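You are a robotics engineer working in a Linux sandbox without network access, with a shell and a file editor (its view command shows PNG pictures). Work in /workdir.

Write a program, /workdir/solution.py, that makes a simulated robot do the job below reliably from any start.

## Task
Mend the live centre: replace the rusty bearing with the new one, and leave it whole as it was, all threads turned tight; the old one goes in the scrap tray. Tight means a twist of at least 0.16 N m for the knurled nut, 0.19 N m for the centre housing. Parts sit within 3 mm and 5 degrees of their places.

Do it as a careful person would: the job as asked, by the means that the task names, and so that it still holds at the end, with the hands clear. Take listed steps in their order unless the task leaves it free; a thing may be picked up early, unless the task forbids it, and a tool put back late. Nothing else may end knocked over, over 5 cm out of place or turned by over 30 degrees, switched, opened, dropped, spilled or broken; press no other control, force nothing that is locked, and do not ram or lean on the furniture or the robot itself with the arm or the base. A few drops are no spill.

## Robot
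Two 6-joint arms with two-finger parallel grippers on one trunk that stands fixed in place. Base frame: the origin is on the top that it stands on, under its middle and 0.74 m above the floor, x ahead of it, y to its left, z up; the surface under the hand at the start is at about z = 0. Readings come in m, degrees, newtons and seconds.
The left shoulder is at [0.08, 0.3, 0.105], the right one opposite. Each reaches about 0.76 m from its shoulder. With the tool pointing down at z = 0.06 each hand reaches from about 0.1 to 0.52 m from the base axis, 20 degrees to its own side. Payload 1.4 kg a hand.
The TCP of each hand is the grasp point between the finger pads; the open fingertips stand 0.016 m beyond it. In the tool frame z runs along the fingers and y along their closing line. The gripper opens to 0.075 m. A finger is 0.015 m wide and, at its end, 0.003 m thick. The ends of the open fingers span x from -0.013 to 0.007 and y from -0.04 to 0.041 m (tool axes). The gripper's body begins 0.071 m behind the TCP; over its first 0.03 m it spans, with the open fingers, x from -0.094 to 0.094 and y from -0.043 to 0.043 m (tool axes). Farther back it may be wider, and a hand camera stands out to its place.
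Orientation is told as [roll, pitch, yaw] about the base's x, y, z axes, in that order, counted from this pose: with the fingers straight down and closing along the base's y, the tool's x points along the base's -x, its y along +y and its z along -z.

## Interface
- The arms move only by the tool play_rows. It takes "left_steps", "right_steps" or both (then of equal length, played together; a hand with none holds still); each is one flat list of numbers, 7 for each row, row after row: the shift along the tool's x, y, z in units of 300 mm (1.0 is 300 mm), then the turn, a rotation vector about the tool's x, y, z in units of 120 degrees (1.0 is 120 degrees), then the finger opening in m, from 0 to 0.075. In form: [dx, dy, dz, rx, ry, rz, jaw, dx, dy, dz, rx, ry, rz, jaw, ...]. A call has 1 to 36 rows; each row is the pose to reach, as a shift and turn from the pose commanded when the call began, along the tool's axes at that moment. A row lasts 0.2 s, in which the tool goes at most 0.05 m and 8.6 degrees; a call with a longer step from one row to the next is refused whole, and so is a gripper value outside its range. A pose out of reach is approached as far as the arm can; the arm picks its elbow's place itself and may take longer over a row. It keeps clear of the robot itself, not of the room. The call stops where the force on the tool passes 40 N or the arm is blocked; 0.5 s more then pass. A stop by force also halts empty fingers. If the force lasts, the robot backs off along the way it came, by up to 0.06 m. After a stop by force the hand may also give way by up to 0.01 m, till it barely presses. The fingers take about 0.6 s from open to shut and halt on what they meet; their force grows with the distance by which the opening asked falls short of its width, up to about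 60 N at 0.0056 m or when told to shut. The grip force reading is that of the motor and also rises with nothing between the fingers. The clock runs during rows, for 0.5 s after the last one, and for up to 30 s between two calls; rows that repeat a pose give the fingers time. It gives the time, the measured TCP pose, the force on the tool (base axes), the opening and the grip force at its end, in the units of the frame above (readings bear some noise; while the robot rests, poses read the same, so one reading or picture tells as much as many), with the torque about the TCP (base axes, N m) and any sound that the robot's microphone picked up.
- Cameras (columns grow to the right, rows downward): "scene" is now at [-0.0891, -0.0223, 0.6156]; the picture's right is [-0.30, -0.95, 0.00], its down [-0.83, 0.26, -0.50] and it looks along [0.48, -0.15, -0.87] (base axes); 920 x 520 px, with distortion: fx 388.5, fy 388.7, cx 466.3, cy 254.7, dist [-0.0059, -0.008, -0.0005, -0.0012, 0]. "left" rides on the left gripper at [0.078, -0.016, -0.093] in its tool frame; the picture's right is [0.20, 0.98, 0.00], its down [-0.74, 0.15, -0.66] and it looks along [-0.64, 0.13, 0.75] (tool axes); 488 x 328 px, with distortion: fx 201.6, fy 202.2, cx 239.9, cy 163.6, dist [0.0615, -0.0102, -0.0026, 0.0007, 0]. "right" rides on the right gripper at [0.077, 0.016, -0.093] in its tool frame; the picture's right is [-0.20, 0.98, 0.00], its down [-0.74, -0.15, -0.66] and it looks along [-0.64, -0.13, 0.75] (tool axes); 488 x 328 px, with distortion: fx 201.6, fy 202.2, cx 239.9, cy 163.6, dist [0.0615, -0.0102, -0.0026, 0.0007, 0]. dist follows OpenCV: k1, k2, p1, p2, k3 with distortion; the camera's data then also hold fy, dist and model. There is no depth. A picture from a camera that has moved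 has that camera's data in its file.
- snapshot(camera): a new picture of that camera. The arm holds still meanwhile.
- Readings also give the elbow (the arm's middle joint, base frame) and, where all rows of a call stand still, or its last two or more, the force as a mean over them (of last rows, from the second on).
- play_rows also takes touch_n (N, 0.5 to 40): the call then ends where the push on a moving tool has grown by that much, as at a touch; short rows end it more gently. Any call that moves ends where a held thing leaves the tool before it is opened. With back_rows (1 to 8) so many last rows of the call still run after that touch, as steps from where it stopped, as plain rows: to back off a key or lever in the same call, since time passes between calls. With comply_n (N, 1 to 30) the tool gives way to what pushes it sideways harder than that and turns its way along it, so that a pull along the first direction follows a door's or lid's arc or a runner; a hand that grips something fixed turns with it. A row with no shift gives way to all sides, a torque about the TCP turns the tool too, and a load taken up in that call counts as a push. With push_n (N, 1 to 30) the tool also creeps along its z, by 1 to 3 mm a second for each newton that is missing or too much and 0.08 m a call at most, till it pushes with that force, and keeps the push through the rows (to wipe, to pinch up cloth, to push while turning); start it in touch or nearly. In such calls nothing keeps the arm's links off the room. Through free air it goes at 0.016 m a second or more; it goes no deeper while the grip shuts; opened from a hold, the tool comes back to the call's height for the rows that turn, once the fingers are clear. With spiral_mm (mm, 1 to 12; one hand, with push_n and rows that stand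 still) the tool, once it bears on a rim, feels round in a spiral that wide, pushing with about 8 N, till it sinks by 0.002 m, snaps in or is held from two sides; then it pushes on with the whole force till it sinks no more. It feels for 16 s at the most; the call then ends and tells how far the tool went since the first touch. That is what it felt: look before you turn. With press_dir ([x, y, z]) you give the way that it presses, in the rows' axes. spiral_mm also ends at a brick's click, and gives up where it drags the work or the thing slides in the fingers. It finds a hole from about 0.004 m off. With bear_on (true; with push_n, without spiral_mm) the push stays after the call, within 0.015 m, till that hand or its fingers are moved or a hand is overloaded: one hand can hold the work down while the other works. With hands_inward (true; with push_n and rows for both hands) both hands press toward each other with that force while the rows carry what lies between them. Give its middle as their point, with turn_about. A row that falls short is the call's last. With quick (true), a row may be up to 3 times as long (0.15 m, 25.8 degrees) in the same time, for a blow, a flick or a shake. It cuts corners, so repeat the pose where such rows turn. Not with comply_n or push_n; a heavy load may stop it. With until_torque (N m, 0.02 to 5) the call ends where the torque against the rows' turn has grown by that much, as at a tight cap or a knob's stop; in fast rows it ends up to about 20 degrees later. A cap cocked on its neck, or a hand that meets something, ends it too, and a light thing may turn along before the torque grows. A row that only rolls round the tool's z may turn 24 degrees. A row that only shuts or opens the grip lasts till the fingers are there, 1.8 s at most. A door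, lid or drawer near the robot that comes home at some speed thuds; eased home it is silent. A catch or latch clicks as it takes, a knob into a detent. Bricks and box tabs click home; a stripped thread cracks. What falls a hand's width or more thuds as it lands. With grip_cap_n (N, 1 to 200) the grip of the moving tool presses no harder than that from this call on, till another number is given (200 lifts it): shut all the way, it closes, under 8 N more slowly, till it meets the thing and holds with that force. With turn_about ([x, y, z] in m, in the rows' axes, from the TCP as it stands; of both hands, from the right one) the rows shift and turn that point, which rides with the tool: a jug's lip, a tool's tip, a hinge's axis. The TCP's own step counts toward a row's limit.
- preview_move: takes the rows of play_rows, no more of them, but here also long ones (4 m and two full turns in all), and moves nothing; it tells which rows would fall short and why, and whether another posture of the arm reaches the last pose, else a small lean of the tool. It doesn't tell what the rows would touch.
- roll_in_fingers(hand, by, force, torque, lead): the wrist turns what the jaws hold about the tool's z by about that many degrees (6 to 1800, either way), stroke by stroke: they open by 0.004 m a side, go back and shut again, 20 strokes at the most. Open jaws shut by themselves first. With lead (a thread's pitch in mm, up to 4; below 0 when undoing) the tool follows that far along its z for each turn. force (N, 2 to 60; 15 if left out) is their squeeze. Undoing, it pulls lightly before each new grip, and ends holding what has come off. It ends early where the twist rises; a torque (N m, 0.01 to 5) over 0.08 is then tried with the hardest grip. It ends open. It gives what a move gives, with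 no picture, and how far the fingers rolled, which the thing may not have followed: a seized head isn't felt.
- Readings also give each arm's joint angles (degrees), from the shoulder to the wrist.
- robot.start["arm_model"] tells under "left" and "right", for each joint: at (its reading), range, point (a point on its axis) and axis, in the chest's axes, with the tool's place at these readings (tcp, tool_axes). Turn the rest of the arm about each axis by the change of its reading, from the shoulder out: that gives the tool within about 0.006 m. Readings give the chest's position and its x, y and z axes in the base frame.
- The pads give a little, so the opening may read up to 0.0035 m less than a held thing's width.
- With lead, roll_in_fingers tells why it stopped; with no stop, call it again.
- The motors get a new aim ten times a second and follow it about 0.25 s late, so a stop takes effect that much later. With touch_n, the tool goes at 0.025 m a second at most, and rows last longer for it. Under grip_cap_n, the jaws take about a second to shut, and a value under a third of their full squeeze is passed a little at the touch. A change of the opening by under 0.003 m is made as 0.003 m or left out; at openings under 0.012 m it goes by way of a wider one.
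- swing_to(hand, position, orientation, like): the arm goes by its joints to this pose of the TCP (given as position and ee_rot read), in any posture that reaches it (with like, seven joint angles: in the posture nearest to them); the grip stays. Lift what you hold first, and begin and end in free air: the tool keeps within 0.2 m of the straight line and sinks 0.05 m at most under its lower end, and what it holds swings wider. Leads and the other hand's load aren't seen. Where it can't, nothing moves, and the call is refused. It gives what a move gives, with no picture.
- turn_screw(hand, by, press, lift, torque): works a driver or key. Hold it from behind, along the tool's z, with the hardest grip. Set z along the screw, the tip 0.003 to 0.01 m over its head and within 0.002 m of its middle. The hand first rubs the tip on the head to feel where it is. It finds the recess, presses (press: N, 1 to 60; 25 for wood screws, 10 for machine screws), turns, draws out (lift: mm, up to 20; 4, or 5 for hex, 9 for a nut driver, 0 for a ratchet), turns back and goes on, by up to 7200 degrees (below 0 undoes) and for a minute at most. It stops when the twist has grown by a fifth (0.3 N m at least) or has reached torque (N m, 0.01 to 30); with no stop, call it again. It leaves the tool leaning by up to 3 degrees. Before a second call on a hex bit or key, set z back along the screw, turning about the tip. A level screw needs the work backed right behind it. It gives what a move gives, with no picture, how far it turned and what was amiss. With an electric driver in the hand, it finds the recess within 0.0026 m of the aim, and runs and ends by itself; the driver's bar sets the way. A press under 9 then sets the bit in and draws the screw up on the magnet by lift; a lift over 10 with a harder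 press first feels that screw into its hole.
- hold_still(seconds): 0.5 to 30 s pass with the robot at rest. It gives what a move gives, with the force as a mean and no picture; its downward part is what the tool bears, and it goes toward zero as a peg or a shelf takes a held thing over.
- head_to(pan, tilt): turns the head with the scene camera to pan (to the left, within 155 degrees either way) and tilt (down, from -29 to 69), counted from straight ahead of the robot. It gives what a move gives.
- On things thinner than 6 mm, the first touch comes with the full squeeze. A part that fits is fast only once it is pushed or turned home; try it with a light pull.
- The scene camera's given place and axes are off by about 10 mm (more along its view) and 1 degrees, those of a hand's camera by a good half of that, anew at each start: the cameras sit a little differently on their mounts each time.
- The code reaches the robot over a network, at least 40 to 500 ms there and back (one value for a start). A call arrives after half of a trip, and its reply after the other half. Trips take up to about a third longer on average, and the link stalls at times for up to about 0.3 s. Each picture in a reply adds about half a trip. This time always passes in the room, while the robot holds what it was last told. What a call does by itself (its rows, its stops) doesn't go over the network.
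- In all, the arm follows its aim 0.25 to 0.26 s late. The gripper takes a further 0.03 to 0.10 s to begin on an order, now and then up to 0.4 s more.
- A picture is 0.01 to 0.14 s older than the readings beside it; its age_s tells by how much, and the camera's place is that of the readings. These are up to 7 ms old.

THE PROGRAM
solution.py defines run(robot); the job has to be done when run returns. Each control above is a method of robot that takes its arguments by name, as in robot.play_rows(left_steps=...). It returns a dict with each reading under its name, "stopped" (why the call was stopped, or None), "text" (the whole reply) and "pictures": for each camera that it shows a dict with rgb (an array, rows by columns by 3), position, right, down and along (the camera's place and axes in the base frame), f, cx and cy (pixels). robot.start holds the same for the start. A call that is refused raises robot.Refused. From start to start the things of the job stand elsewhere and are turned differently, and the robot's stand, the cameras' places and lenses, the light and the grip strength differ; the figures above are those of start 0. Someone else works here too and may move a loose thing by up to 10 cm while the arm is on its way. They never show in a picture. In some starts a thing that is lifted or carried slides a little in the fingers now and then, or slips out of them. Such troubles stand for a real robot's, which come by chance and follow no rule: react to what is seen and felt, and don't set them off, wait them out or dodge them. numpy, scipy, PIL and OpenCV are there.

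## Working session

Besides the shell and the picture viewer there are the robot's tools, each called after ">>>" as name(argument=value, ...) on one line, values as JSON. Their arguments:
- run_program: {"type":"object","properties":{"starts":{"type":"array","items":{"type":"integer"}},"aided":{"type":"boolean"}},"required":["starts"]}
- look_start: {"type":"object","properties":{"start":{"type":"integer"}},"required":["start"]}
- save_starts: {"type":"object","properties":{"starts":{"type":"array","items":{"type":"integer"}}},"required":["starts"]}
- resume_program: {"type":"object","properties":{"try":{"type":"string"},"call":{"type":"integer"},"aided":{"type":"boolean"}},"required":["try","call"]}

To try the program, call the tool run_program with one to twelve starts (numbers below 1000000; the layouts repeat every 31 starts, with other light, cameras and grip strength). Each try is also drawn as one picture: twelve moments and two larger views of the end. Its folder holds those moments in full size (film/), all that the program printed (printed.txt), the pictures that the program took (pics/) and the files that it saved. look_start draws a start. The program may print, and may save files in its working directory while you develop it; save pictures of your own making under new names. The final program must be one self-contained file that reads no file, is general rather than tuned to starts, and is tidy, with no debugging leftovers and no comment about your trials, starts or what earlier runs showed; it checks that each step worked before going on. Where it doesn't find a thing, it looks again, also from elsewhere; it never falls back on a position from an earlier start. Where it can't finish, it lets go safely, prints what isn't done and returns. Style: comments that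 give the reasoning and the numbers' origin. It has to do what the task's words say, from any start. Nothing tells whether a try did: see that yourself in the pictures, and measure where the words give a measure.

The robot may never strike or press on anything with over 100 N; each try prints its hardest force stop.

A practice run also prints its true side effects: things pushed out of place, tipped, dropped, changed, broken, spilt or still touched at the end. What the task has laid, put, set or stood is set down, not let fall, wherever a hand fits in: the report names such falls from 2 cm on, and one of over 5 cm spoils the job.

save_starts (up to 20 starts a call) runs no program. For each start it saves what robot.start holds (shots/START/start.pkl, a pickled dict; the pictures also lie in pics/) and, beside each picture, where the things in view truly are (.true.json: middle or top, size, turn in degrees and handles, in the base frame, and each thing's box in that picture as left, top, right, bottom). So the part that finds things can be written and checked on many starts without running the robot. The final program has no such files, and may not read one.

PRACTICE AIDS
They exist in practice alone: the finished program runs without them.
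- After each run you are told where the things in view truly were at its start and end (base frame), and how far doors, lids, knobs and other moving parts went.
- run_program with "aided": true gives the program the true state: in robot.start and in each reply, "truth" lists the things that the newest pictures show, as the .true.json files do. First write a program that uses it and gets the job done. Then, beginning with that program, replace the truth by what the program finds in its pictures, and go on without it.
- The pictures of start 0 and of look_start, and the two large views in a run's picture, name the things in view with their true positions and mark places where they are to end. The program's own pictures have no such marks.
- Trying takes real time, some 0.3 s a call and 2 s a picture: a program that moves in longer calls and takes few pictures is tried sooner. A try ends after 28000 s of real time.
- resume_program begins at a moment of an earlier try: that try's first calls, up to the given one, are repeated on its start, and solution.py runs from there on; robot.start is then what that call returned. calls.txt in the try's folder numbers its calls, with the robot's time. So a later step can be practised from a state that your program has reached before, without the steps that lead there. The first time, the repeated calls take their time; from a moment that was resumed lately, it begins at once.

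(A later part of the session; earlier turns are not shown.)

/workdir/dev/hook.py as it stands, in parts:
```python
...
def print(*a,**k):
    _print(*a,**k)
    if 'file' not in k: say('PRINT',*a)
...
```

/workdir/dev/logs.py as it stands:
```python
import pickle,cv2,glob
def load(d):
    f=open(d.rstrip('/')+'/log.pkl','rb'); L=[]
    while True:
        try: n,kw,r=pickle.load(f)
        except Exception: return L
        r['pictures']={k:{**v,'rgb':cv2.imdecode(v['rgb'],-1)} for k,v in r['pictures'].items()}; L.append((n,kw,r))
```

```bash
cd /workdir; cat dev/dry.py; cat dev/build.py; cat dev/hook.py
```

```text
"""Kinematic dry run of the whole job: python3 dev/dry.py [-v] starts..."""
import sys,glob,pickle,json,time,builtins,traceback; sys.path[:0]=['/workdir/dev','/workdir/dev/src']
from logs import load
V='-v' in sys.argv; 
builtins.say=(lambda *a:print(*a)) if V else (lambda *a:None); builtins.keep_view=lambda *a:None; builtins.tint_of=lambda *a:''; builtins.check_held=lambda a:None
import g_job,b_arm
from g_job import *
np.set_printoptions(precision=3,suppress=True,linewidth=200)
class Robot:
    class Refused(Exception): pass
    def __init__(s,k):
        d=sorted(glob.glob(f'/workdir/runs/017_start{k}')+glob.glob(f'/workdir/runs/019_start{k}')+glob.glob(f'/workdir/runs/020_start{k}')+glob.glob(f'/workdir/runs/02[3-9]_start{k}'))
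        for x in d[::-1]:
            L=load(x); P=[l[2] for l in L if l[0]=='snapshot' and 'scene' in l[2]['pictures']]
            if P: break
        s.start=L[0][2]; s.pic=P[0]; s.k=k
    def head_to(s,**k): pass
    def snapshot(s,**k): return s.pic
class FV:
    layers=np.ones((2,2,4))
    def project(s,p): return p
    def sample(s,im,p): return np.ones(len(p))
J=[None]; S={}
def follow(arm,q,jaw=None,rest=0,load=None,**o):
    job=J[0]; poses=arm.placed(q,arm.error)[:,:3,3]; n=len(q)
    arm.stopped=''
    if 'until_torque' in o and J[0].now.turned<0: arm.stopped='torque'; return False
    dense=np.vstack([np.linspace(a,b,5)[1:] for a,b in zip([arm.q,*q],q)])
    near=[p for p in job.parts if p.spot is not None and norm(poses[:,:2]-p.spot[:2]).min()<0.018]
    w=near+(['shaft'] if norm(poses[:,:2]-job.fixture[:2]).max()<0.04 else [])+(['tray'] if job.tray is not None and norm(poses[:,:2]-job.tray[:2]).max()<0.03 else [])
    bl=job.blocks(arm,w); c,r=body(arm,dense); D=distances(c,bl)-r[:,None]; k=np.unravel_index(D.argmin(),D.shape)
    sc=self_clearance(arm,dense).min(); lim=np.minimum(dense-arm.chain.limits[0],arm.chain.limits[1]-dense).min(0)
    who=[f.name for f in traceback.extract_stack() if f.filename.endswith(('g_job.py','f_bench.py'))][2:] or ['stow']
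    S['rows']+=n+rest+4; S['calls']+=1
    if D.min()<0.006 or sc<0.001 or lim.min()<1.5: S['warn'].append(f"{S['step']} {'/'.join(who)} room {D.min()*1000:.0f} (start {D[0].min()*1000:.0f}) ball {k[1]} block {k[2]} self {sc*1000:.0f} lim j{lim.argmin()+1} {lim.min():.1f}")
    if job.housing.spot is not None and job.housing not in w: S['hous']=min(S['hous'],(distances(c,job.housing.blocks(job.housing.spot))-r[:,None]).min())
    arm.q=q[-1]; arm.aim=arm.q; arm.way=np.zeros(6); arm.miss=np.zeros(6)
    if jaw is not None: arm.jaw=float(np.ravel(jaw)[-1])
    if load is not None: arm.load=load
    return True
Arm.steer=follow; Arm.has=lambda s,p,slid=0:s.jaw==0
def touch(s,pose,beyond=0): s.line(pose,step=0.008,rest=1); return 0.0
Arm.touch_down=touch
class Dry(Job):
    def look(s,arm): S['looks']+=1; return FV()
    def sight_fixture(s,arm): arm.calibrated=True; return s.look(arm)
    def sight_held(s,*a): return True
    def sight_taken(s,*a): pass
    def sight_mounted(s,part,view,*a): return np.zeros(3)
    def watch(s): pass
    def find_camera(s,arm,view): arm.camera_share=1; arm.camera=arm.told_camera
    def draw_out(s,arm,part):
        b=part.spot; Job.draw_out(s,arm,part); print('    draw_out',part.name,arm.side,b,part.spot)
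    def gauge(s,arm): pass
    def is_bare(s,*a): return True
    def sight_loose(s,arm,part): s.look(arm); return True
    def spy_tray(s,view): return True if isinstance(view,FV) else Job.spy_tray(s,view)
    def map_table(s):
        Job.map_table(s)
        if s.robot.k==0: s.tray=np.array([0.15,-0.49,0,92])
    def start_thread(s,*a): return True
    def stroke(s,part,first,last,*a,**k):
        s.now=part; t=part.turned; r=Job.stroke(s,part,first,last,*a,**k)
        if r: part.turned=0
        return r
    def swing(s,part):
        r=Job.swing(s,part); S['swing'][part.name[:3]]=tuple(map(int,r)); return r
    def carry(s,part,put):
        S['step']=f'{part.name}:{put.__name__}'; return Job.carry(s,part,put)
    def recover(s): raise RuntimeError('recover')
    def set_down(s,arm,part,spot,*a):
        S['spots'].append((part.name[:3],arm.side[0],*(spot[:2]*1000).round().astype(int).tolist())); Job.set_down(s,arm,part,spot,*a)
if __name__=='__main__':
  for k in [int(a) for a in sys.argv[1:] if a!='-v'] or range(31):
    S.update(rows=0,calls=0,looks=0,warn=[],step='',swing={},hous=9,spots=[]); t=time.time()
    job=J[0]=Dry(Robot(k)); g_job.print=(lambda *a: print('   ',*a) if 'is tight' not in a[0] else None)
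    try: job.mend(); res='ok'
    except Exception as e: res=f"FAIL {S['step']} {e} "+' '.join(f'{f.name}:{f.lineno}' for f in traceback.extract_tb((e.__context__ or e).__traceback__))
    print(k,job.arm and job.arm.side,res,f"t~{S['rows']*0.2:.0f} calls {S['calls']} looks {S['looks']} cpu {time.time()-t:.0f} swing {S['swing']} hous {S['hous']*1000:.0f} {[x for x in S['spots'] if x[0] in('cen','new','rus')]}")
    if V: print(S['spots'])
    for w in S['warn'][:(99 if V else 4)]: print('      ',w)
"""build.py final | dev [extra.py]: joins dev/src/*.py into solution.py"""
import sys,glob,re
mode=sys.argv[1]; out=''
for f in sorted(glob.glob('/workdir/dev/src/[a-z]_*.py')):
    s=open(f).read(); s=re.sub(r'^from [a-z]_\w+ import \*\n','',s,flags=re.M)
    if mode=='final': s=re.sub(r'^.*#DEV\n','',s,flags=re.M)
    out+=s
if mode!='final':
    for f in sys.argv[2:]: out+='\n\n'+open(f).read()
    out+='\n\n'+open('/workdir/dev/hook.py').read()
open('/workdir/solution.py','w').write(out); compile(out,'solution.py','exec'); print(len(out.splitlines()),'lines')
# ---- development harness
import pickle as _pk, time as _time, traceback as _tb, copy as _copy
np.set_printoptions(precision=2,suppress=True,linewidth=220)
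_OUT=[None]; _LAST={'clock':0,'n':0,'truth':None,'pic':0}
def say(*a):
    if _OUT[0] is None: _OUT[0]=open('out.txt','w')
    print(*a,file=_OUT[0],flush=True)
_print=print
def print(*a,**k):
    _print(*a,**k)
    if 'file' not in k: say('PRINT',*a)
def _pack(r):
    r=dict(r); r['pictures']={k:{**v,'rgb':cv2.imencode('.png',v['rgb'])[1]} for k,v in (r.get('pictures') or {}).items()}; return r
def _unpack(r):
    r=dict(r); r['pictures']={k:{**v,'rgb':cv2.imdecode(v['rgb'],-1)} for k,v in r['pictures'].items()}; return r
def truth(name):
    for t in _LAST['truth'] or []:
        if name in t['name']: return t
_VIEWS=[]
def keep_view(v,name):
    flush_views(); _VIEWS.append((v,f"v{_LAST['n']:03d}_{name}.jpg"))
def flush_views():
    import os,sys; sys.path.insert(0,'/workdir/dev'); import viz
    os.makedirs('views',exist_ok=True)
    while _VIEWS:
        v,n=_VIEWS.pop(); viz.save(viz.draw(v,2),'views/'+n)
def tint_of(view,shape,placed):
    px=view.pixels(apply(shape.facing(placed),shape.spots)); ok=view.shows(px)
    return 'tint '+str(np.median(view.sample(view.layers,px)[ok],0)[:3]) if ok.any() else ''
def check_held(arm):
    key={'knurled nut':'nut','green seal':'seal','red bearing':'red','distance ring':'distance','thrust race':'thrust','brass spacer':'brass'}.get(arm.held.name,arm.held.name); t=truth(key)
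    if t:
        M=arm.tool@arm.grasp; c=M[:3,3]+M[:3,2]*arm.held.height/2; say('  held est-true mm',(c-t['centre'])*1000,'tilt est',round(np.degrees(np.arccos(M[2,2])),1),'true',t['tilt'])
class Logged:
    def __init__(s,robot,write=True):
        s.robot=robot; s.start=robot.start; s.Refused=robot.Refused; s.f=open('log.pkl','wb') if write else None; s.keep('start',{},robot.start); s.seen={}
    def keep(s,name,kw,r):
        if s.f: _pk.dump((name,kw,_pack(r)),s.f); s.f.flush()
        if r.get('truth'): _LAST['truth']=r['truth']
    def __getattr__(s,name):
        def call(**kw):
            try: r=getattr(s.robot,name)(**kw)
            except s.Refused as e:
                say('   REFUSED',name,str(e)[:300])
                if s.f: _pk.dump((name,kw,{'refused':str(e),'pictures':{}}),s.f)
                raise
            s.keep(name,kw,r); _LAST['n']+=1; _LAST['clock']=r.get('clock',_LAST['clock'])
            extra=[l for l in r['text'].split('\n') if l and not l.startswith(('left_','right_','clock','chest','head pan','truth','right joints allow','left joints allow','stops so far'))]
            side='left' if 'left_steps' in kw or kw.get('hand')=='left' else 'right'
            if name=='snapshot': say(f"    #{_LAST['n']} snapshot {kw['camera']}")
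            elif side+'_position' in r: say(f"    #{_LAST['n']} t={r['clock']} {name[:5]} {side[0]} n={len(kw.get(side+'_steps',[]))//7} p={(np.array(r[side+'_position'])*1000).round(1).tolist()} e={r[side+'_ee_rot']} F={r[side+'_contact_force']} Tz={r[side+'_ft_torque'][2]} o={r[side+'_opening']} g={r[side+'_grip_force']}",extra or '')
            for t in r.get('truth') or []:
                if 'centre' in t:
                    v=(t['centre'],t.get('tilt')); o=s.seen.get(t['name'])
                    if o is None or np.abs(np.subtract(o[0],v[0])).max()>0.0011 or abs((o[1] or 0)-(v[1] or 0))>1:
                        s.seen[t['name']]=v; say(f"        T {t['name']} {t['centre']} tilt {t.get('tilt')} z {t.get('foot_top_z')}")
            return r
        return call
_run=run
def run(robot):
    t=_time.time(); c=_time.process_time()
    try: _run(Logged(robot))
    except Exception: say(_tb.format_exc()); raise
    finally: flush_views(); say('END sim',_LAST['clock'],'calls',_LAST['n'],'real',round(_time.time()-t),'cpu',round(_time.process_time()-c))
```

```bash
cd /workdir; python3 - <<'E'
import sys; sys.path.insert(0,'/workdir/dev')
from ed import *
import inspect,ed; print(inspect.getsource(ed))
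E
cat dev/src/a_geometry.py dev/src/c_space.py
```

```text
def sub(f,a,b):
    p='/workdir/dev/src/'+f; s=open(p).read(); assert s.count(a)==1,(f,a,s.count(a)); open(p,'w').write(s.replace(a,b))
def between(f,a,b,new):
    p='/workdir/dev/src/'+f; s=open(p).read(); assert s.count(a)==1,(f,a,s.count(a)); i=s.index(a); j=s.index(b,i) if b else len(s); open(p,'w').write(s[:i]+new+s[j:])

"""Mend the live centre: strip it down to the rusty bearing, swap that, and build it up again.

The head camera lays out the table.  One arm does the job, steered by its hand camera: each look
at the fixture corrects the arm's joint offsets, and each loose part is looked at before it is
taken.  Lengths are in m, angles in degrees, unless a comment says otherwise.  A "pose" is
[x, y, z, yaw, tilt] of the TCP; a positive tilt leans the fingers away from the hand camera.
"""
from contextlib import suppress
from dataclasses import dataclass

import cv2
import numpy as np
from scipy.spatial import KDTree
from scipy.spatial.transform import Rotation

UP = np.array([0.0, 0.0, 1.0])
TOOL_DOWN = np.diag([-1.0, 1.0, -1.0])      # the tool's axes where ee_rot reads zero
RANDOM = np.random.default_rng(0)


class Trouble(Exception):
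    """A step did not work out."""


class Missed(Trouble):
    """The fingers shut on less than the part."""


class Cramped(Trouble):
    """The hand has no room at a place."""


# ---------------------------------------------------------------- geometry

def sind(a):
    return np.sin(np.radians(a))


def cosd(a):
    return np.cos(np.radians(a))


def atand(y, x):
    return np.degrees(np.arctan2(y, x))


def wrap(a):
    return (a + 180) % 360 - 180


def norm(v):
    return np.linalg.norm(v, axis=-1)


def stack(*columns):
    return np.stack(np.broadcast_arrays(*columns), -1).astype(float)


def lattice(*axes):
    """All combinations of the given values, one to a row."""
    return stack(*np.meshgrid(*axes, indexing="ij")).reshape(-1, len(axes))


def about(axis, angle):
    """Rotation matrices about x (0), y (1) or z (2)."""
    i, j = (axis + 1) % 3, (axis + 2) % 3
    R = np.zeros(np.shape(angle) + (3, 3))
    R[..., axis, axis] = 1
    R[..., i, i] = R[..., j, j] = cosd(angle)
    R[..., j, i] = sind(angle)
    R[..., i, j] = -sind(angle)
    return R


def frame(p, R=np.eye(3)):
    M = np.zeros(np.broadcast_shapes(np.shape(p)[:-1], R.shape[:-2]) + (4, 4))
    M[..., :3, :3], M[..., :3, 3], M[..., 3, 3] = R, p, 1
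    return M


def inverse(M):
    return np.linalg.inv(M)


def apply(M, points):
    return points @ np.swapaxes(M[..., :3, :3], -1, -2) + M[..., None, :3, 3]


def nudge(x):
    """The frame of a shift and a rotation vector (radians)."""
    return frame(x[..., :3], Rotation.from_rotvec(x[..., 3:]).as_matrix())


def nudge_of(M):
    return np.concatenate([M[..., :3, 3], Rotation.from_matrix(M[..., :3, :3]).as_rotvec()], -1)


def tool_frame(pose):
    return frame(pose[..., :3], about(2, pose[..., 3]) @ about(1, -pose[..., 4]) @ TOOL_DOWN)


def pose_of(M):
    return np.r_[M[:3, 3], atand(-M[0, 1], M[1, 1]), atand(-M[2, 0], -M[2, 2])]


def moved(pose, by=(0, 0, 0), yaw=0):
    return pose + np.r_[by, yaw, 0]


class Chain:
    """Closed-form kinematics of one arm, from robot.start["arm_model"].

    Joints 2 to 4 bend in the upright plane that joint 1 turns; 5 and 6 cross in the wrist.
    The left arm's angles are mirrored so that one set of formulas serves both.
    """
    REAL = [0, 1, 3, 4, 5, 6]               # the third of the seven readings is no joint
    MIDDLE = np.array([0, 0, 0, 0, 90, 0])

    def __init__(self, model, chest):
        points = np.array(model["point"])[self.REAL] + chest
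        axes = np.array(model["axis"])[self.REAL]
        self.sign = np.where([1, 0, 0, 0, 1, 1], axes[0, 2], 1)
        self.limits = np.sort(self.mirror(np.array(model["range"])[self.REAL].T), 0)
        wrist = points[5] + axes[5] * ((points[4] - points[5]) @ axes[5])
        self.base = np.r_[points[0, :2], points[1, 2]]
        self.out = norm(points[1] - self.base)
        self.links = norm(np.diff([*points[1:4], wrist], axis=0))
        at = self.mirror(np.array(model["at"])[self.REAL])
        forearm = points[3] - points[2]
        self.crook = at[1] + at[2] - atand(norm(forearm[:2]), forearm[2])
        self.hand = np.array(model["tool_axes"]) @ (np.array(model["tcp"]) + chest - wrist)

    def mirror(self, q):
        return (q - self.MIDDLE) * self.sign + self.MIDDLE

    def skeleton(self, q):
        """Shoulder, elbow, end of the forearm and wrist."""
        lean = np.cumsum(q[..., 1:4], -1) - [0, self.crook, 0]
        sums = np.triu(np.ones((4, 4)))[1:] * self.links[:, None]
        r = self.out + sind(lean) @ sums
        return self.base + stack(r * cosd(q[..., :1]), r * sind(q[..., :1]), cosd(lean) @ sums)

    def forward(self, q):
        R = (about(2, q[..., 0]) @ about(1, q[..., 1:4].sum(-1) - 180) @ about(0, 90 - q[..., 4])
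             @ about(2, -q[..., 5]) @ TOOL_DOWN)
        return frame(self.skeleton(q)[..., 3, :] + R @ self.hand, R)

    def joints(self, M):
        """The elbow-up angles for these tool frames; a stretched arm where they are too far."""
        upper, fore, last = self.links
        wrist = M[..., :3, 3] - M[..., :3, :3] @ self.hand - self.base
        turn = atand(wrist[..., 1], wrist[..., 0])
        R = about(2, -turn) @ M[..., :3, :3] @ TOOL_DOWN
        lean = 180 + atand(R[..., 0, 2], R[..., 2, 2])
        r = norm(wrist[..., :2]) - self.out - last * sind(lean)
        z = wrist[..., 2] - last * cosd(lean)
        bend = np.degrees(np.arccos(np.clip((r * r + z * z - upper ** 2 - fore ** 2) / (2 * upper * fore), -1, 1)))
        shoulder = atand(r, z) - atand(fore * sind(bend), upper + fore * cosd(bend))
        return stack(turn, shoulder, bend + self.crook, lean - shoulder - bend - self.crook,
                     90 + np.degrees(np.arcsin(R[..., 1, 2])), -atand(R[..., 1, 0], R[..., 1, 1]))
from b_arm import *


# ---------------------------------------------------------------- keeping clear

# Balls [x, y, z, radius] in the tool frame that cover the half-open fingers with their long heels,
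# the gripper's body, the camera on its rod and the wrist (from the cameras' pictures of the hand).
# This is the right hand; the left one is its mirror image.
HAND = np.array([[x, side * y, z, r] for x, y, z, r in [
    (-0.002, 0.026, 0.010, 0.006), (-0.010, 0.026, -0.010, 0.015), (-0.036, 0.032, -0.038, 0.020),
    (-0.008, 0.038, -0.052, 0.020), (-0.072, 0.035, -0.056, 0.021), (-0.068, 0.016, -0.088, 0.027),
    (-0.016, 0.018, -0.080, 0.026)] for side in (-1, 1)]
    + [[-0.044, 0, -0.125, 0.032], [-0.044, 0, -0.170, 0.036], [0.086, 0.016, -0.103, 0.018], [0.04, 0.008, -0.112, 0.012]])
BULKY = np.flatnonzero(HAND[:, 2] < -0.05)  # the balls that must also stay off the table
ALONG_LINKS = np.maximum(0, 1 - np.abs(np.arange(0.5, 2.1, 0.25)[:, None] - np.arange(4)))
AMPLE = 0.03                                # more room than this is not sought


def block(at, half=(0, 0), radius=0.0, top=0.0, yaw=0.0, lean=0.0, bottom=-1.0):
    """An obstacle: an upright box with rounded sides, whose front (-y) may lean back."""
    return np.array([at[0], at[1], yaw, *half, radius, bottom, top, lean])


# The robot's fixed parts.  The mast leans back over its round base; a foot blocks up to its pedestal's top.
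MAST = [block((0, 0), radius=0.05, top=0.051), block((-0.054, 0), (0, 0.088), 0.028, 0.8, 90, 21.5)]
FOOT, FOOT_TOP = (0.035, 0.100), 0.058
# The robot keeps wider of itself than the balls would.  To about 5 mm, preview_move keeps these corners
# of the shut fingers, the gripper and the camera out of the shapes in self_clearance.
CORNERS = np.array([[x, side * y, z] for side in (-1, 1) for x, y, z in [
    (15, 5, -5), (0, 16, -5), (-54, 15, -11), (9, 21, -35), (-29, 23, -35), (9, 31, -61), (-32, 35, -61), (-91, 38, -61)]]
    + [[-103, 32, -66], [-110, -18, -80], [0, 47, -75], [0, -47, -75], [110, 13, -134], [95, 38, -119], [88, 4, -110]]) / 1000


def distances(points, blocks):
    """From each point (last axis but one) to each block (last axis)."""
    x, y, yaw, half_x, half_y, radius, bottom, top, lean = np.array(blocks, np.float32).T
    points = points.astype(np.float32)
    dx, dy, z = points[..., :1] - x, points[..., 1:2] - y, points[..., 2:]
    u, v = np.abs(dx * cosd(yaw) + dy * sind(yaw)) - half_x, dy * cosd(yaw) - dx * sind(yaw)
    v = np.maximum(v - half_y, z * sind(lean) - (v + half_y) * cosd(lean))
    beside = np.hypot(np.maximum(u, 0), np.maximum(v, 0)) - radius
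    return np.hypot(np.maximum(beside, 0), np.maximum(np.maximum(z - top, bottom - z), 0))


def spread(arm, points, fingers, by):
    """This arm's own set of points of the right hand, with the first ones moved apart by so much."""
    points = points.copy()
    points[:fingers, 1] += np.sign(points[:fingers, 1]) * by / 2
    points[:, 1] *= -np.sign(arm.base[1])
    return points


def self_clearance(arm, q):
    """The hand's room to the mast, the feet, the shoulders and its own upper arm."""
    corners, bones = apply(arm.chain.forward(q), spread(arm, CORNERS, 16, arm.span)), arm.chain.skeleton(q)
    off, upper = corners - bones[..., :1, :], bones[..., 1:2, :] - bones[..., :1, :]
    along = np.clip((off * upper).sum(-1, keepdims=True) / arm.chain.links[0] ** 2, 0, 1)
    from_foot = stack(corners[..., 0], np.abs(corners[..., 1]), corners[..., 2]) - np.r_[np.abs(arm.base), 0]
    beyond = np.abs(from_foot) - [*FOOT, 0.076]
    return np.minimum.reduce([norm(beyond.clip(min=0)) + beyond.max(-1).clip(max=0) - 0.001, norm(from_foot - 0.099 * UP) - 0.064,
                              norm(off - along * upper) - 0.045, distances(corners, MAST).min(-1)]).min(-1) - arm.berth


def body(arm, q):
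    """The centres and radii of the balls that cover the arm and what it holds."""
    balls = spread(arm, HAND, 10, arm.span - arm.SPAN)
    if arm.held:
        balls = np.vstack([balls, np.c_[apply(arm.grasp, arm.held.balls[:, :3]), arm.held.balls[:, 3]]])
    bones = arm.chain.skeleton(q)
    # The motor of joint 5 stands out from the wrist, square to the last link.
    motor = bones[..., 3, :] + 0.85 * np.cross(bones[..., 3, :] - bones[..., 2, :], about(2, q[..., 0])[..., 1])
    centres = np.concatenate([apply(arm.chain.forward(q), balls[:, :3]), ALONG_LINKS @ bones, motor[..., None, :]], -2)
    return centres, np.r_[balls[:, 3], [0.04] * (len(ALONG_LINKS) + 1)]


def clearance(arm, poses, blocks, give=90):
    """The least room round the arm at each pose; -1 if out of reach or leaning by `give` to reach."""
    readings = arm.joints(poses)
    tool = arm.placed(readings, arm.error)
    q = arm.chain.joints(tool)
    centres, radii = body(arm, q)
    room = (distances(centres, blocks).min(-1) - radii).min(-1)
    over_table = (centres[..., 2] - radii)[..., BULKY].min(-1)
    able = ((readings > arm.chain.limits[0] + 1.8) & (readings < arm.chain.limits[1] - 1.8)).all(-1)
    able &= readings[..., 2] > arm.chain.crook + 15     # a straight elbow cannot place the hand
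    able &= (tool * tool_frame(poses))[..., :3, 2].sum(-1) > cosd(give)
    # The robot refuses by its readings, but bumps where it truly is.
    return np.where(able, np.minimum.reduce([room, over_table, self_clearance(arm, readings), self_clearance(arm, q)]), -1)


def placing(point, in_tool, yaw, tilt):
    """The poses that put a point of the tool frame at a point of the world."""
    R = tool_frame(stack(0, 0, 0, yaw, tilt))[..., :3, :3]
    return stack(*np.moveaxis(point - (R @ in_tool[..., None])[..., 0], -1, 0), yaw, tilt)


def stances(arm, points, in_tool, blocks, tilts=(0,), yaws=np.arange(-110, 111, 5), give=3, face=None):
    """For each set of points (last axes: n by 3), the best [yaw, tilt] to visit them, and its room.

    Given the normal of a `face` at the first point, the camera should have a good view of it from the last.
    """
    yaw, tilt = lattice(yaws, tilts).T
    absolute = arm.bearing_to(points[..., :1, :]) + yaw
    poses = placing(points[..., None, :, :], in_tool, absolute[..., None], tilt[:, None])
    room = clearance(arm, poses, blocks, give).min(-1)
    # With room enough, an upright hand in line with the arm is the most exact.
    score = np.minimum(room, AMPLE) + 2 * np.minimum(room, 0.01) - 4e-5 * np.abs(yaw - arm.whim) - 4e-4 * np.abs(tilt - tilts[0])
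    if face is not None:
        rays = apply(tool_frame(poses[:, -1]), HAND[-2:-1, :3])[:, 0] - points[0]
        score += distances(points[0] + rays * np.linspace(0.25, 0.9, 6)[:, None, None], blocks).min((0, -1)).clip(max=0.018)
        score += 0.04 * np.abs(rays @ face / norm(rays)).clip(max=0.65)
    for bad in arm.barred:
        score -= 0.02 * ((norm(poses[..., :3] - bad[:3]) < 0.04) & (norm(wrap(poses[..., 3:] - bad[3:]) * [1, 2.5]) < 22)).any(-1)
    best = np.argmax(score, -1)[..., None]
    return stack(*(np.take_along_axis(np.broadcast_to(v, room.shape), best, -1)[..., 0] for v in (absolute, tilt, room)))


def route(arm, goal, blocks, pace=1.0, keep_tilt=False):
    """Rows of poses from here to the goal by way of two corners, found by random search."""
    ahead = arm.chain.limits[:, 0].mean()

    def polar(pose):
        bearing = wrap(arm.bearing_to(pose) - ahead) + ahead
        return np.array([bearing, norm(pose[:2] - arm.base), pose[2], wrap(pose[3] - bearing), pose[4]])

    def paths(corners, n):
        knots = np.concatenate([np.broadcast_to(ends[:1], (len(corners), 1, 5)), corners,
                                np.broadcast_to(ends[1:], (len(corners), 1, 5))], 1)
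        weights = np.maximum(0, 1 - np.abs(np.linspace(0, 3, 3 * n + 1)[:, None] - np.arange(4)))
        bearing, r, z, yaw, tilt = np.moveaxis(weights @ knots, -1, 0)
        poses = stack(arm.base[0] + r * cosd(bearing), arm.base[1] + r * sind(bearing), z, yaw + bearing, tilt)
        room = clearance(arm, poses, blocks, 4 if keep_tilt else 90)
        steps = np.diff(poses, axis=1)
        # A row goes 0.055 m or 16 degrees in the open, less where it is tight.
        slow = np.clip(AMPLE / np.maximum(room[:, 1:], 1e-4), 1, 2.5)
        return poses, room, np.maximum(norm(steps[..., :3]) / 0.055, norm(steps[..., 3:]) / 16) * slow

    ends = np.array([polar(arm.pose), polar(goal)])
    best = np.linspace(*ends, 4)[1:3]
    scatter = np.array([12, 0.05, 0.04, 30, 0 if keep_tilt else 8])
    tries = np.array([best] + [np.c_[ends[:, :2], np.maximum(ends[:, 2], z), ends[:, 3:]] for z in np.arange(0.06, 0.36, 0.03)])
    for fineness, scale in lattice((10, 20, 30), (1, 1.5, 0.6, 0.3, 2, 1, 0.5, 0.25)):     # a coarse check may step over the shaft
        poses, room, rows = paths(tries, int(fineness))
        floor = np.minimum(poses[:, 0, 2], poses[:, -1, 2])[:, None].clip(max=0.05)
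        lack = np.maximum(1 - room / AMPLE, 0).clip(max=3) + 50 * np.maximum(floor - poses[..., 2], 0)
        k = np.argmin(rows.sum(1) + (3 * lack[:, 1:] ** 2 * (rows + 0.1)).sum(1))
        best, least = tries[k], min(room[k, 0], room[k, -1], AMPLE)
        poses, room, rows = (v[0] for v in paths(best[None], 30))
        if room.min() > least - 0.003 and (k == 0 or scale < 1) or room.min() > least / 2 and scale < 0.5:
            break
        tries = best + RANDOM.normal(size=(120, 2, 5)) * scatter * scale
        tries[0] = best
    if room.min() < min(room[0], room[-1], 0.002) - 0.002 or room[-1] < -0.5:
        raise Trouble("there is no clear way for the arm")
    clock = np.r_[0, np.cumsum(rows + 1e-6)] / pace
    n = int(clock[-1]) + 2
    speed = np.minimum(np.minimum(np.arange(n) + 1, n - np.arange(n) - 0.3), 2)     # eased at both ends
    return stack(*(np.interp(np.cumsum(speed) / speed.sum() * clock[-1], clock, column) for column in poses.T))
```

```bash
cd /workdir; cat dev/src/d_vision.py
```

```text
from c_space import *


# ---------------------------------------------------------------- seeing

# What an outline point expects: any change, a darker or a lighter inside, bare table outside,
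# or the thing's own hue inside.
ANY, DARK, LIGHT, TABLE, HUE = 0, 1, -1, 2, 3
# A tint is the log of a colour over the table's, as lightness, red against blue, and green.
# Taken so, it is the same under every light and colour cast.
TINT_AXES = np.array([[1 / 3, 1 / 3, 1 / 3], [1, 0, -1], [-0.5, 1, -0.5]], np.float32)


def likeness(tints, tint, slack):
    return np.exp(-0.5 * (((tints - np.float32(tint)) / np.float32(slack)) ** 2).sum(-1))


class View:
    """A picture with the frame of its camera."""

    def __init__(self, picture):
        axes, _, turn = np.linalg.svd(np.array([picture[k] for k in ("right", "down", "along")], float).T)
        self.frame = frame(np.array(picture["position"], float), axes @ turn)
        self.focal = np.array([picture["f"], picture.get("fy", picture["f"])])
        self.centre = np.array([picture["cx"], picture["cy"]])
        self.lens = picture.get("dist", [0] * 5)
        self.rgb = cv2.GaussianBlur(picture["rgb"].astype(np.float32), (0, 0), 0.6)
        self.tints = np.log(cv2.GaussianBlur(self.rgb, (0, 0), 0.6) + 8) @ TINT_AXES.T
        self.layers = np.dstack([self.tints, np.zeros_like(self.tints[..., 0])])    # fourth: is it table?
        self.open = np.ones(self.rgb.shape[:2], np.float32)                         # 0 behind the hand

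    @property
    def gap(self):
        """How many pixels beside a ring's edge its colours are taken; from the head's height it shows smaller."""
        return 1.5 if self.frame[2, 3] > 0.5 else 2.5

    def pixels(self, points):
        """Where points of the camera's frame show."""
        depth = np.maximum(points[..., 2], 1e-3)
        x, y = points[..., 0] / depth, points[..., 1] / depth
        k1, k2, p1, p2, k3 = self.lens
        r = np.minimum(x * x + y * y, 3)
        gain = 1 + r * (k1 + r * (k2 + r * k3))
        return stack(x * gain + 2 * p1 * x * y + p2 * (r + 2 * x * x),
                     y * gain + 2 * p2 * x * y + p1 * (r + 2 * y * y)) * self.focal + self.centre

    def project(self, points):
        return self.pixels(apply(inverse(self.frame), points))

    def sample(self, image, pixels):
        flat = pixels.reshape(-1, 2).astype(np.float32)
        rows = np.resize(flat, (len(flat) // 1000 + 1, 1000, 2))    # remap wants a picture's shape
        values = cv2.remap(image, rows, None, cv2.INTER_LINEAR, borderMode=cv2.BORDER_CONSTANT)
        return values.reshape(-1, *image.shape[2:])[:len(flat)].reshape(pixels.shape[:-1] + image.shape[2:])

    def shows(self, pixels):
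        return self.sample(cv2.erode(self.open, np.ones((5, 5)), borderValue=0), pixels) > 0.5

    def hide(self, points):
        """Marks the hull of these points of the camera's frame as hidden."""
        cv2.fillConvexPoly(self.open, cv2.convexHull(self.pixels(points).clip(-4e3, 4e3).astype(np.int32)), 0)

    def learn_table(self, points, usual=None):
        """Takes the table's colour from points of which most lie on it; too few leave the usual one."""
        pixels = self.project(points)
        pixels = pixels[self.shows(pixels)][:150]
        self.table = np.median(self.sample(self.tints, pixels), 0) if len(pixels) > 15 or usual is None else usual
        self.layers[..., :3] = self.tints - self.table
        self.layers[..., 3] = likeness(self.layers[..., :3], (-0.15, -0.01, 0), (0.55, 0.10, 0.055))

    def outline(self, placed, edges):
        """The pixels of outline points and their outward normals in the picture."""
        at, along, out = (self.pixels(apply(placed, edges[:, :3] + 1e-4 * step))
                          for step in (0, edges[:, 3:6], edges[:, 6:9]))
        normal = (along - at)[..., ::-1] * [1, -1]
        normal *= (np.sign(((out - at) * normal).sum(-1)) / (norm(normal) + 1e-12))[..., None]
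        return at, normal

    def nearest_edges(self, at, normal, kind, hue, reach):
        """How many pixels along each normal the best edge lies, and how strong it is."""
        t = np.arange(-reach - 1, reach + 1.01, 0.5)
        line, beside = at[:, None] + normal[:, None] * t[:, None], (normal[:, ::-1] * [1, -1])[:, None]
        profile = sum(self.sample(self.rgb, line + k * beside) for k in (-1, 0, 1)) / 3
        slope, t, kind = profile[:, 2:] - profile[:, :-2], t[2:-2], kind[:, None]
        rise = np.select([np.abs(kind) == 1, kind == HUE], [kind * slope.mean(-1), -slope @ (hue @ TINT_AXES)], np.sqrt((slope ** 2).mean(-1)))
        before, peak, after = rise[:, :-2], rise[:, 1:-1], rise[:, 2:]
        merit = np.sqrt(np.maximum(peak, 0)) * np.exp(-(t / reach) ** 2) * (peak >= before) * (peak > after)
        best = np.arange(len(at)), merit.argmax(1)
        shift = t[best[1]] + 0.25 * (before - after)[best] / np.minimum((before - 2 * peak + after)[best], -1e-6)
        found = (merit[best] > 0) & (peak[best] > 2.5)                  # grain stays below 2.5 grey levels
        return np.where(found, shift, 0), np.where(found, peak[best], 0)


def straight(a, b, out, n, kind, margin=0.08):
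    """Outline points, as rows of place, direction, outward direction and kind."""
    a, b = np.array(a, float), np.array(b, float)
    return np.c_[a + (b - a) * np.linspace(margin, 1 - margin, n)[:, None], np.tile([*(b - a) / norm(b - a), *out, kind], (n, 1))]


def circle(radius, z, n, first=0, last=None):
    angles = np.linspace(first, first + 360 - 360 / n if last is None else last, n)
    return stack(radius * cosd(angles), radius * sind(angles), z)


def arc(radius, z, first, last, n, kind, out=(1, 0)):
    radial = circle(1, 0, n, first, last)
    return np.c_[radial * radius + z * UP, np.cross(UP, radial), radial * out[0] + UP * out[1], np.full(n, kind)]


def flanks(eye, radius, bottom, top, n, kind, taper=0.0):
    angle = np.degrees(np.arccos(radius / max(norm(eye[:2]), radius)))
    return np.vstack([straight(e * radius + UP * bottom, e * (radius - taper) + UP * top, e, n, kind)
                      for e in circle(1, 0, 2, -angle, angle)])


def box_outline(eye, half, top, bottom, n, kind):
    """Against its ground a box shows the lower edges of its near sides and the upper of the others."""
    sides = []
    for k, out in enumerate(circle(1, 0, 4)):
        middle = out * half[k % 2] + UP * (bottom if eye @ out > half[k % 2] else top)
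        along = np.cross(UP, out) * half[1 - k % 2]
        sides.append(straight(middle - along, middle + along, out, n, kind))
    return np.vstack(sides)


def unhidden(edges, eye, blocks):
    rays = edges[:, None, :3] + (eye - edges[:, None, :3]) * np.linspace(0.02, 0.6, 30)[:, None]
    return edges[distances(rays, blocks).min((1, 2)) > 0]


@dataclass
class Shape:
    """How a thing looks: its outline as seen from an eye point, and spots of a known tint."""
    outline: callable
    spots: np.ndarray = None
    tint: tuple = (0, 0, 0)
    slack: tuple = (0.5, 0.3, 0.15)
    round: bool = False

    @property
    def hue(self):
        return np.r_[0, self.tint[1:]] / max(norm(self.tint[1:]), 1e-6)

    def facing(self, placed):
        """A round thing's frame is turned so that its x points to the camera."""
        if not self.round:
            return placed
        eye = -(placed[..., None, :3, 3] @ placed[..., :3, :3])[..., 0, :]
        return placed @ frame(np.zeros(3), about(2, atand(eye[..., 1], eye[..., 0])))


@dataclass
class Match:
    values: np.ndarray
    doubt: np.ndarray
    outline: float                          # the share of the outline that lies on an edge
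    contrast: float                         # 1 if all of it parts the colours that it should
    colour: float                           # 1 if all spots have the right tint

    def __str__(self):  #DEV
        return f"[{self.merit:.2f}: o{self.outline:.2f} c{self.contrast:.2f} t{self.colour:.2f}] {np.round(self.values, 4).tolist()}"  #DEV
  #DEV
    @property
    def merit(self):
        return min(self.outline, 1.5 * self.contrast, 2 * self.colour)


def colour_score(view, shape, placed):
    if shape.spots is None:
        return np.ones(placed.shape[:-2])
    pixels = view.pixels(apply(placed, shape.spots))
    shown = view.shows(pixels)
    like = likeness(view.sample(view.layers, pixels)[..., :3], shape.tint, shape.slack)
    return (like * shown).sum(-1) / np.maximum(shown.sum(-1), len(shape.spots) / 2)


def contrast_score(view, shape, edges, placed, gap):
    at, normal = view.outline(placed, edges)
    step = view.sample(view.layers, at + gap * normal) - view.sample(view.layers, at - gap * normal)
    kind, shown = edges[:, 9], view.shows(at)
    score = np.select([kind == TABLE, kind == ANY, kind == HUE],
                      [step[..., 3] / 0.8, norm(step[..., :3]) / 0.5, -step[..., :3] @ shape.hue / (0.55 * norm(shape.tint[1:]) + 1e-6)],
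                      kind * step[..., 0] / 0.5)
    return (score.clip(-1, 1) * shown).sum(-1) / np.maximum(shown.sum(-1), len(edges) / 2)


def match(view, shape, place, guess, doubt, gap=3.0, tries=600):
    """Fits a shape to the picture; place(values) gives its frames in the camera's.

    A random search within the doubt (a covariance, or deviations) finds it to a pixel or two;
    least squares on the nearest edges, weighed against the guess, then settles it.
    """
    doubt = np.diag(np.square(doubt)) if np.ndim(doubt) == 1 else doubt
    values, trust, root = np.array(guess, float), np.linalg.inv(doubt), np.linalg.cholesky(doubt)

    def edges_at(values):
        return shape.outline(inverse(shape.facing(place(values)))[:3, 3])

    for scale, share in ((1.3, 1), (0.5, 0.8), (0.2, 0.6)):
        some = values + scale * RANDOM.normal(size=(int(tries * share ** 2), len(values))) @ root.T
        some[0] = values
        placed = shape.facing(place(some))
        score = contrast_score(view, shape, edges_at(values), placed, max(gap * share, 1.3)) + 0.5 * colour_score(view, shape, placed)
        values = some[np.argmax(score - 0.006 * ((some - guess) @ trust * (some - guess)).sum(1))]
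    for reach in (gap + 0.5, gap, 2, 1.5, 1.5):
        edges = edges_at(values)
        at, normal = view.outline(shape.facing(place(values)), edges)
        shown = view.shows(at)
        shift, strength = view.nearest_edges(at, normal, edges[:, 9], shape.hue, reach)
        # Neighbours err alike, so an outline counts as 40 points good to half a pixel.
        weight = shown * np.minimum(strength / 10, 1) / (1 + (shift / (0.25 * reach + 0.1)) ** 2) * 40 / len(edges) / 0.25
        steps = 1e-3 * np.sqrt(np.diag(doubt))
        shifted = view.pixels(apply(shape.facing(place(values + np.diag(steps))), edges[:, :3]))
        slopes = ((shifted - at) * normal).sum(-1) / steps[:, None]
        after = np.linalg.inv(slopes * weight @ slopes.T + trust)
        values = values + after @ (slopes * weight @ shift - trust @ (values - guess))
    placed, on_edge = shape.facing(place(values)), (np.abs(shift) < 0.8) & (strength > 0) & shown
    view.drawn = getattr(view, "drawn", []) + [(at[shown], on_edge[shown])]  #DEV
    return Match(values, after, on_edge.sum() / max(shown.sum(), len(edges) / 2),
                 float(contrast_score(view, shape, edges, placed, gap)), float(colour_score(view, shape, placed)))


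def standing(view):
    """place() for things that stand upright at [x, y, z, yaw]."""
    return lambda v: inverse(view.frame) @ frame(v[..., :3], about(2, v[..., 3]))


def sweep(view, shape, places, doubt, gap=2.0, keep=3):
    """The best match among many [x, y, z, yaw]; they are sifted by colour, then by outline."""
    place, edges = standing(view), shape.outline(np.array([0.2 * shape.round, 0, 0.5]))
    ground = edges[edges[:, 9] == TABLE][::3]
    ground = ground[:, :3] + (0.006 + 1.5 * doubt[0]) * ground[:, 6:9] if len(ground) else shape.spots * [2.3, 2.3, 0]

    def sift(some):
        placed = shape.facing(place(some))
        return colour_score(view, shape, placed) * view.sample(view.layers[..., 3], view.pixels(apply(placed, ground))).mean(-1)

    colour = np.concatenate([sift(some) for some in np.array_split(places, len(places) // 20000 + 1)])
    order = np.argsort(-colour)[:2000]
    places = places[order]
    score = contrast_score(view, shape, edges, shape.facing(place(places)), gap + 0.5) + colour[order]
    matches = []
    for _ in range(keep):
        best = places[np.argmax(score)]
        matches.append(match(view, shape, place, best, doubt, gap, tries=300))
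        score[norm(places[:, :2] - best[:2]) < 0.02] = -9
    return max(matches, key=lambda m: m.outline + m.contrast + 2 * m.colour)
```

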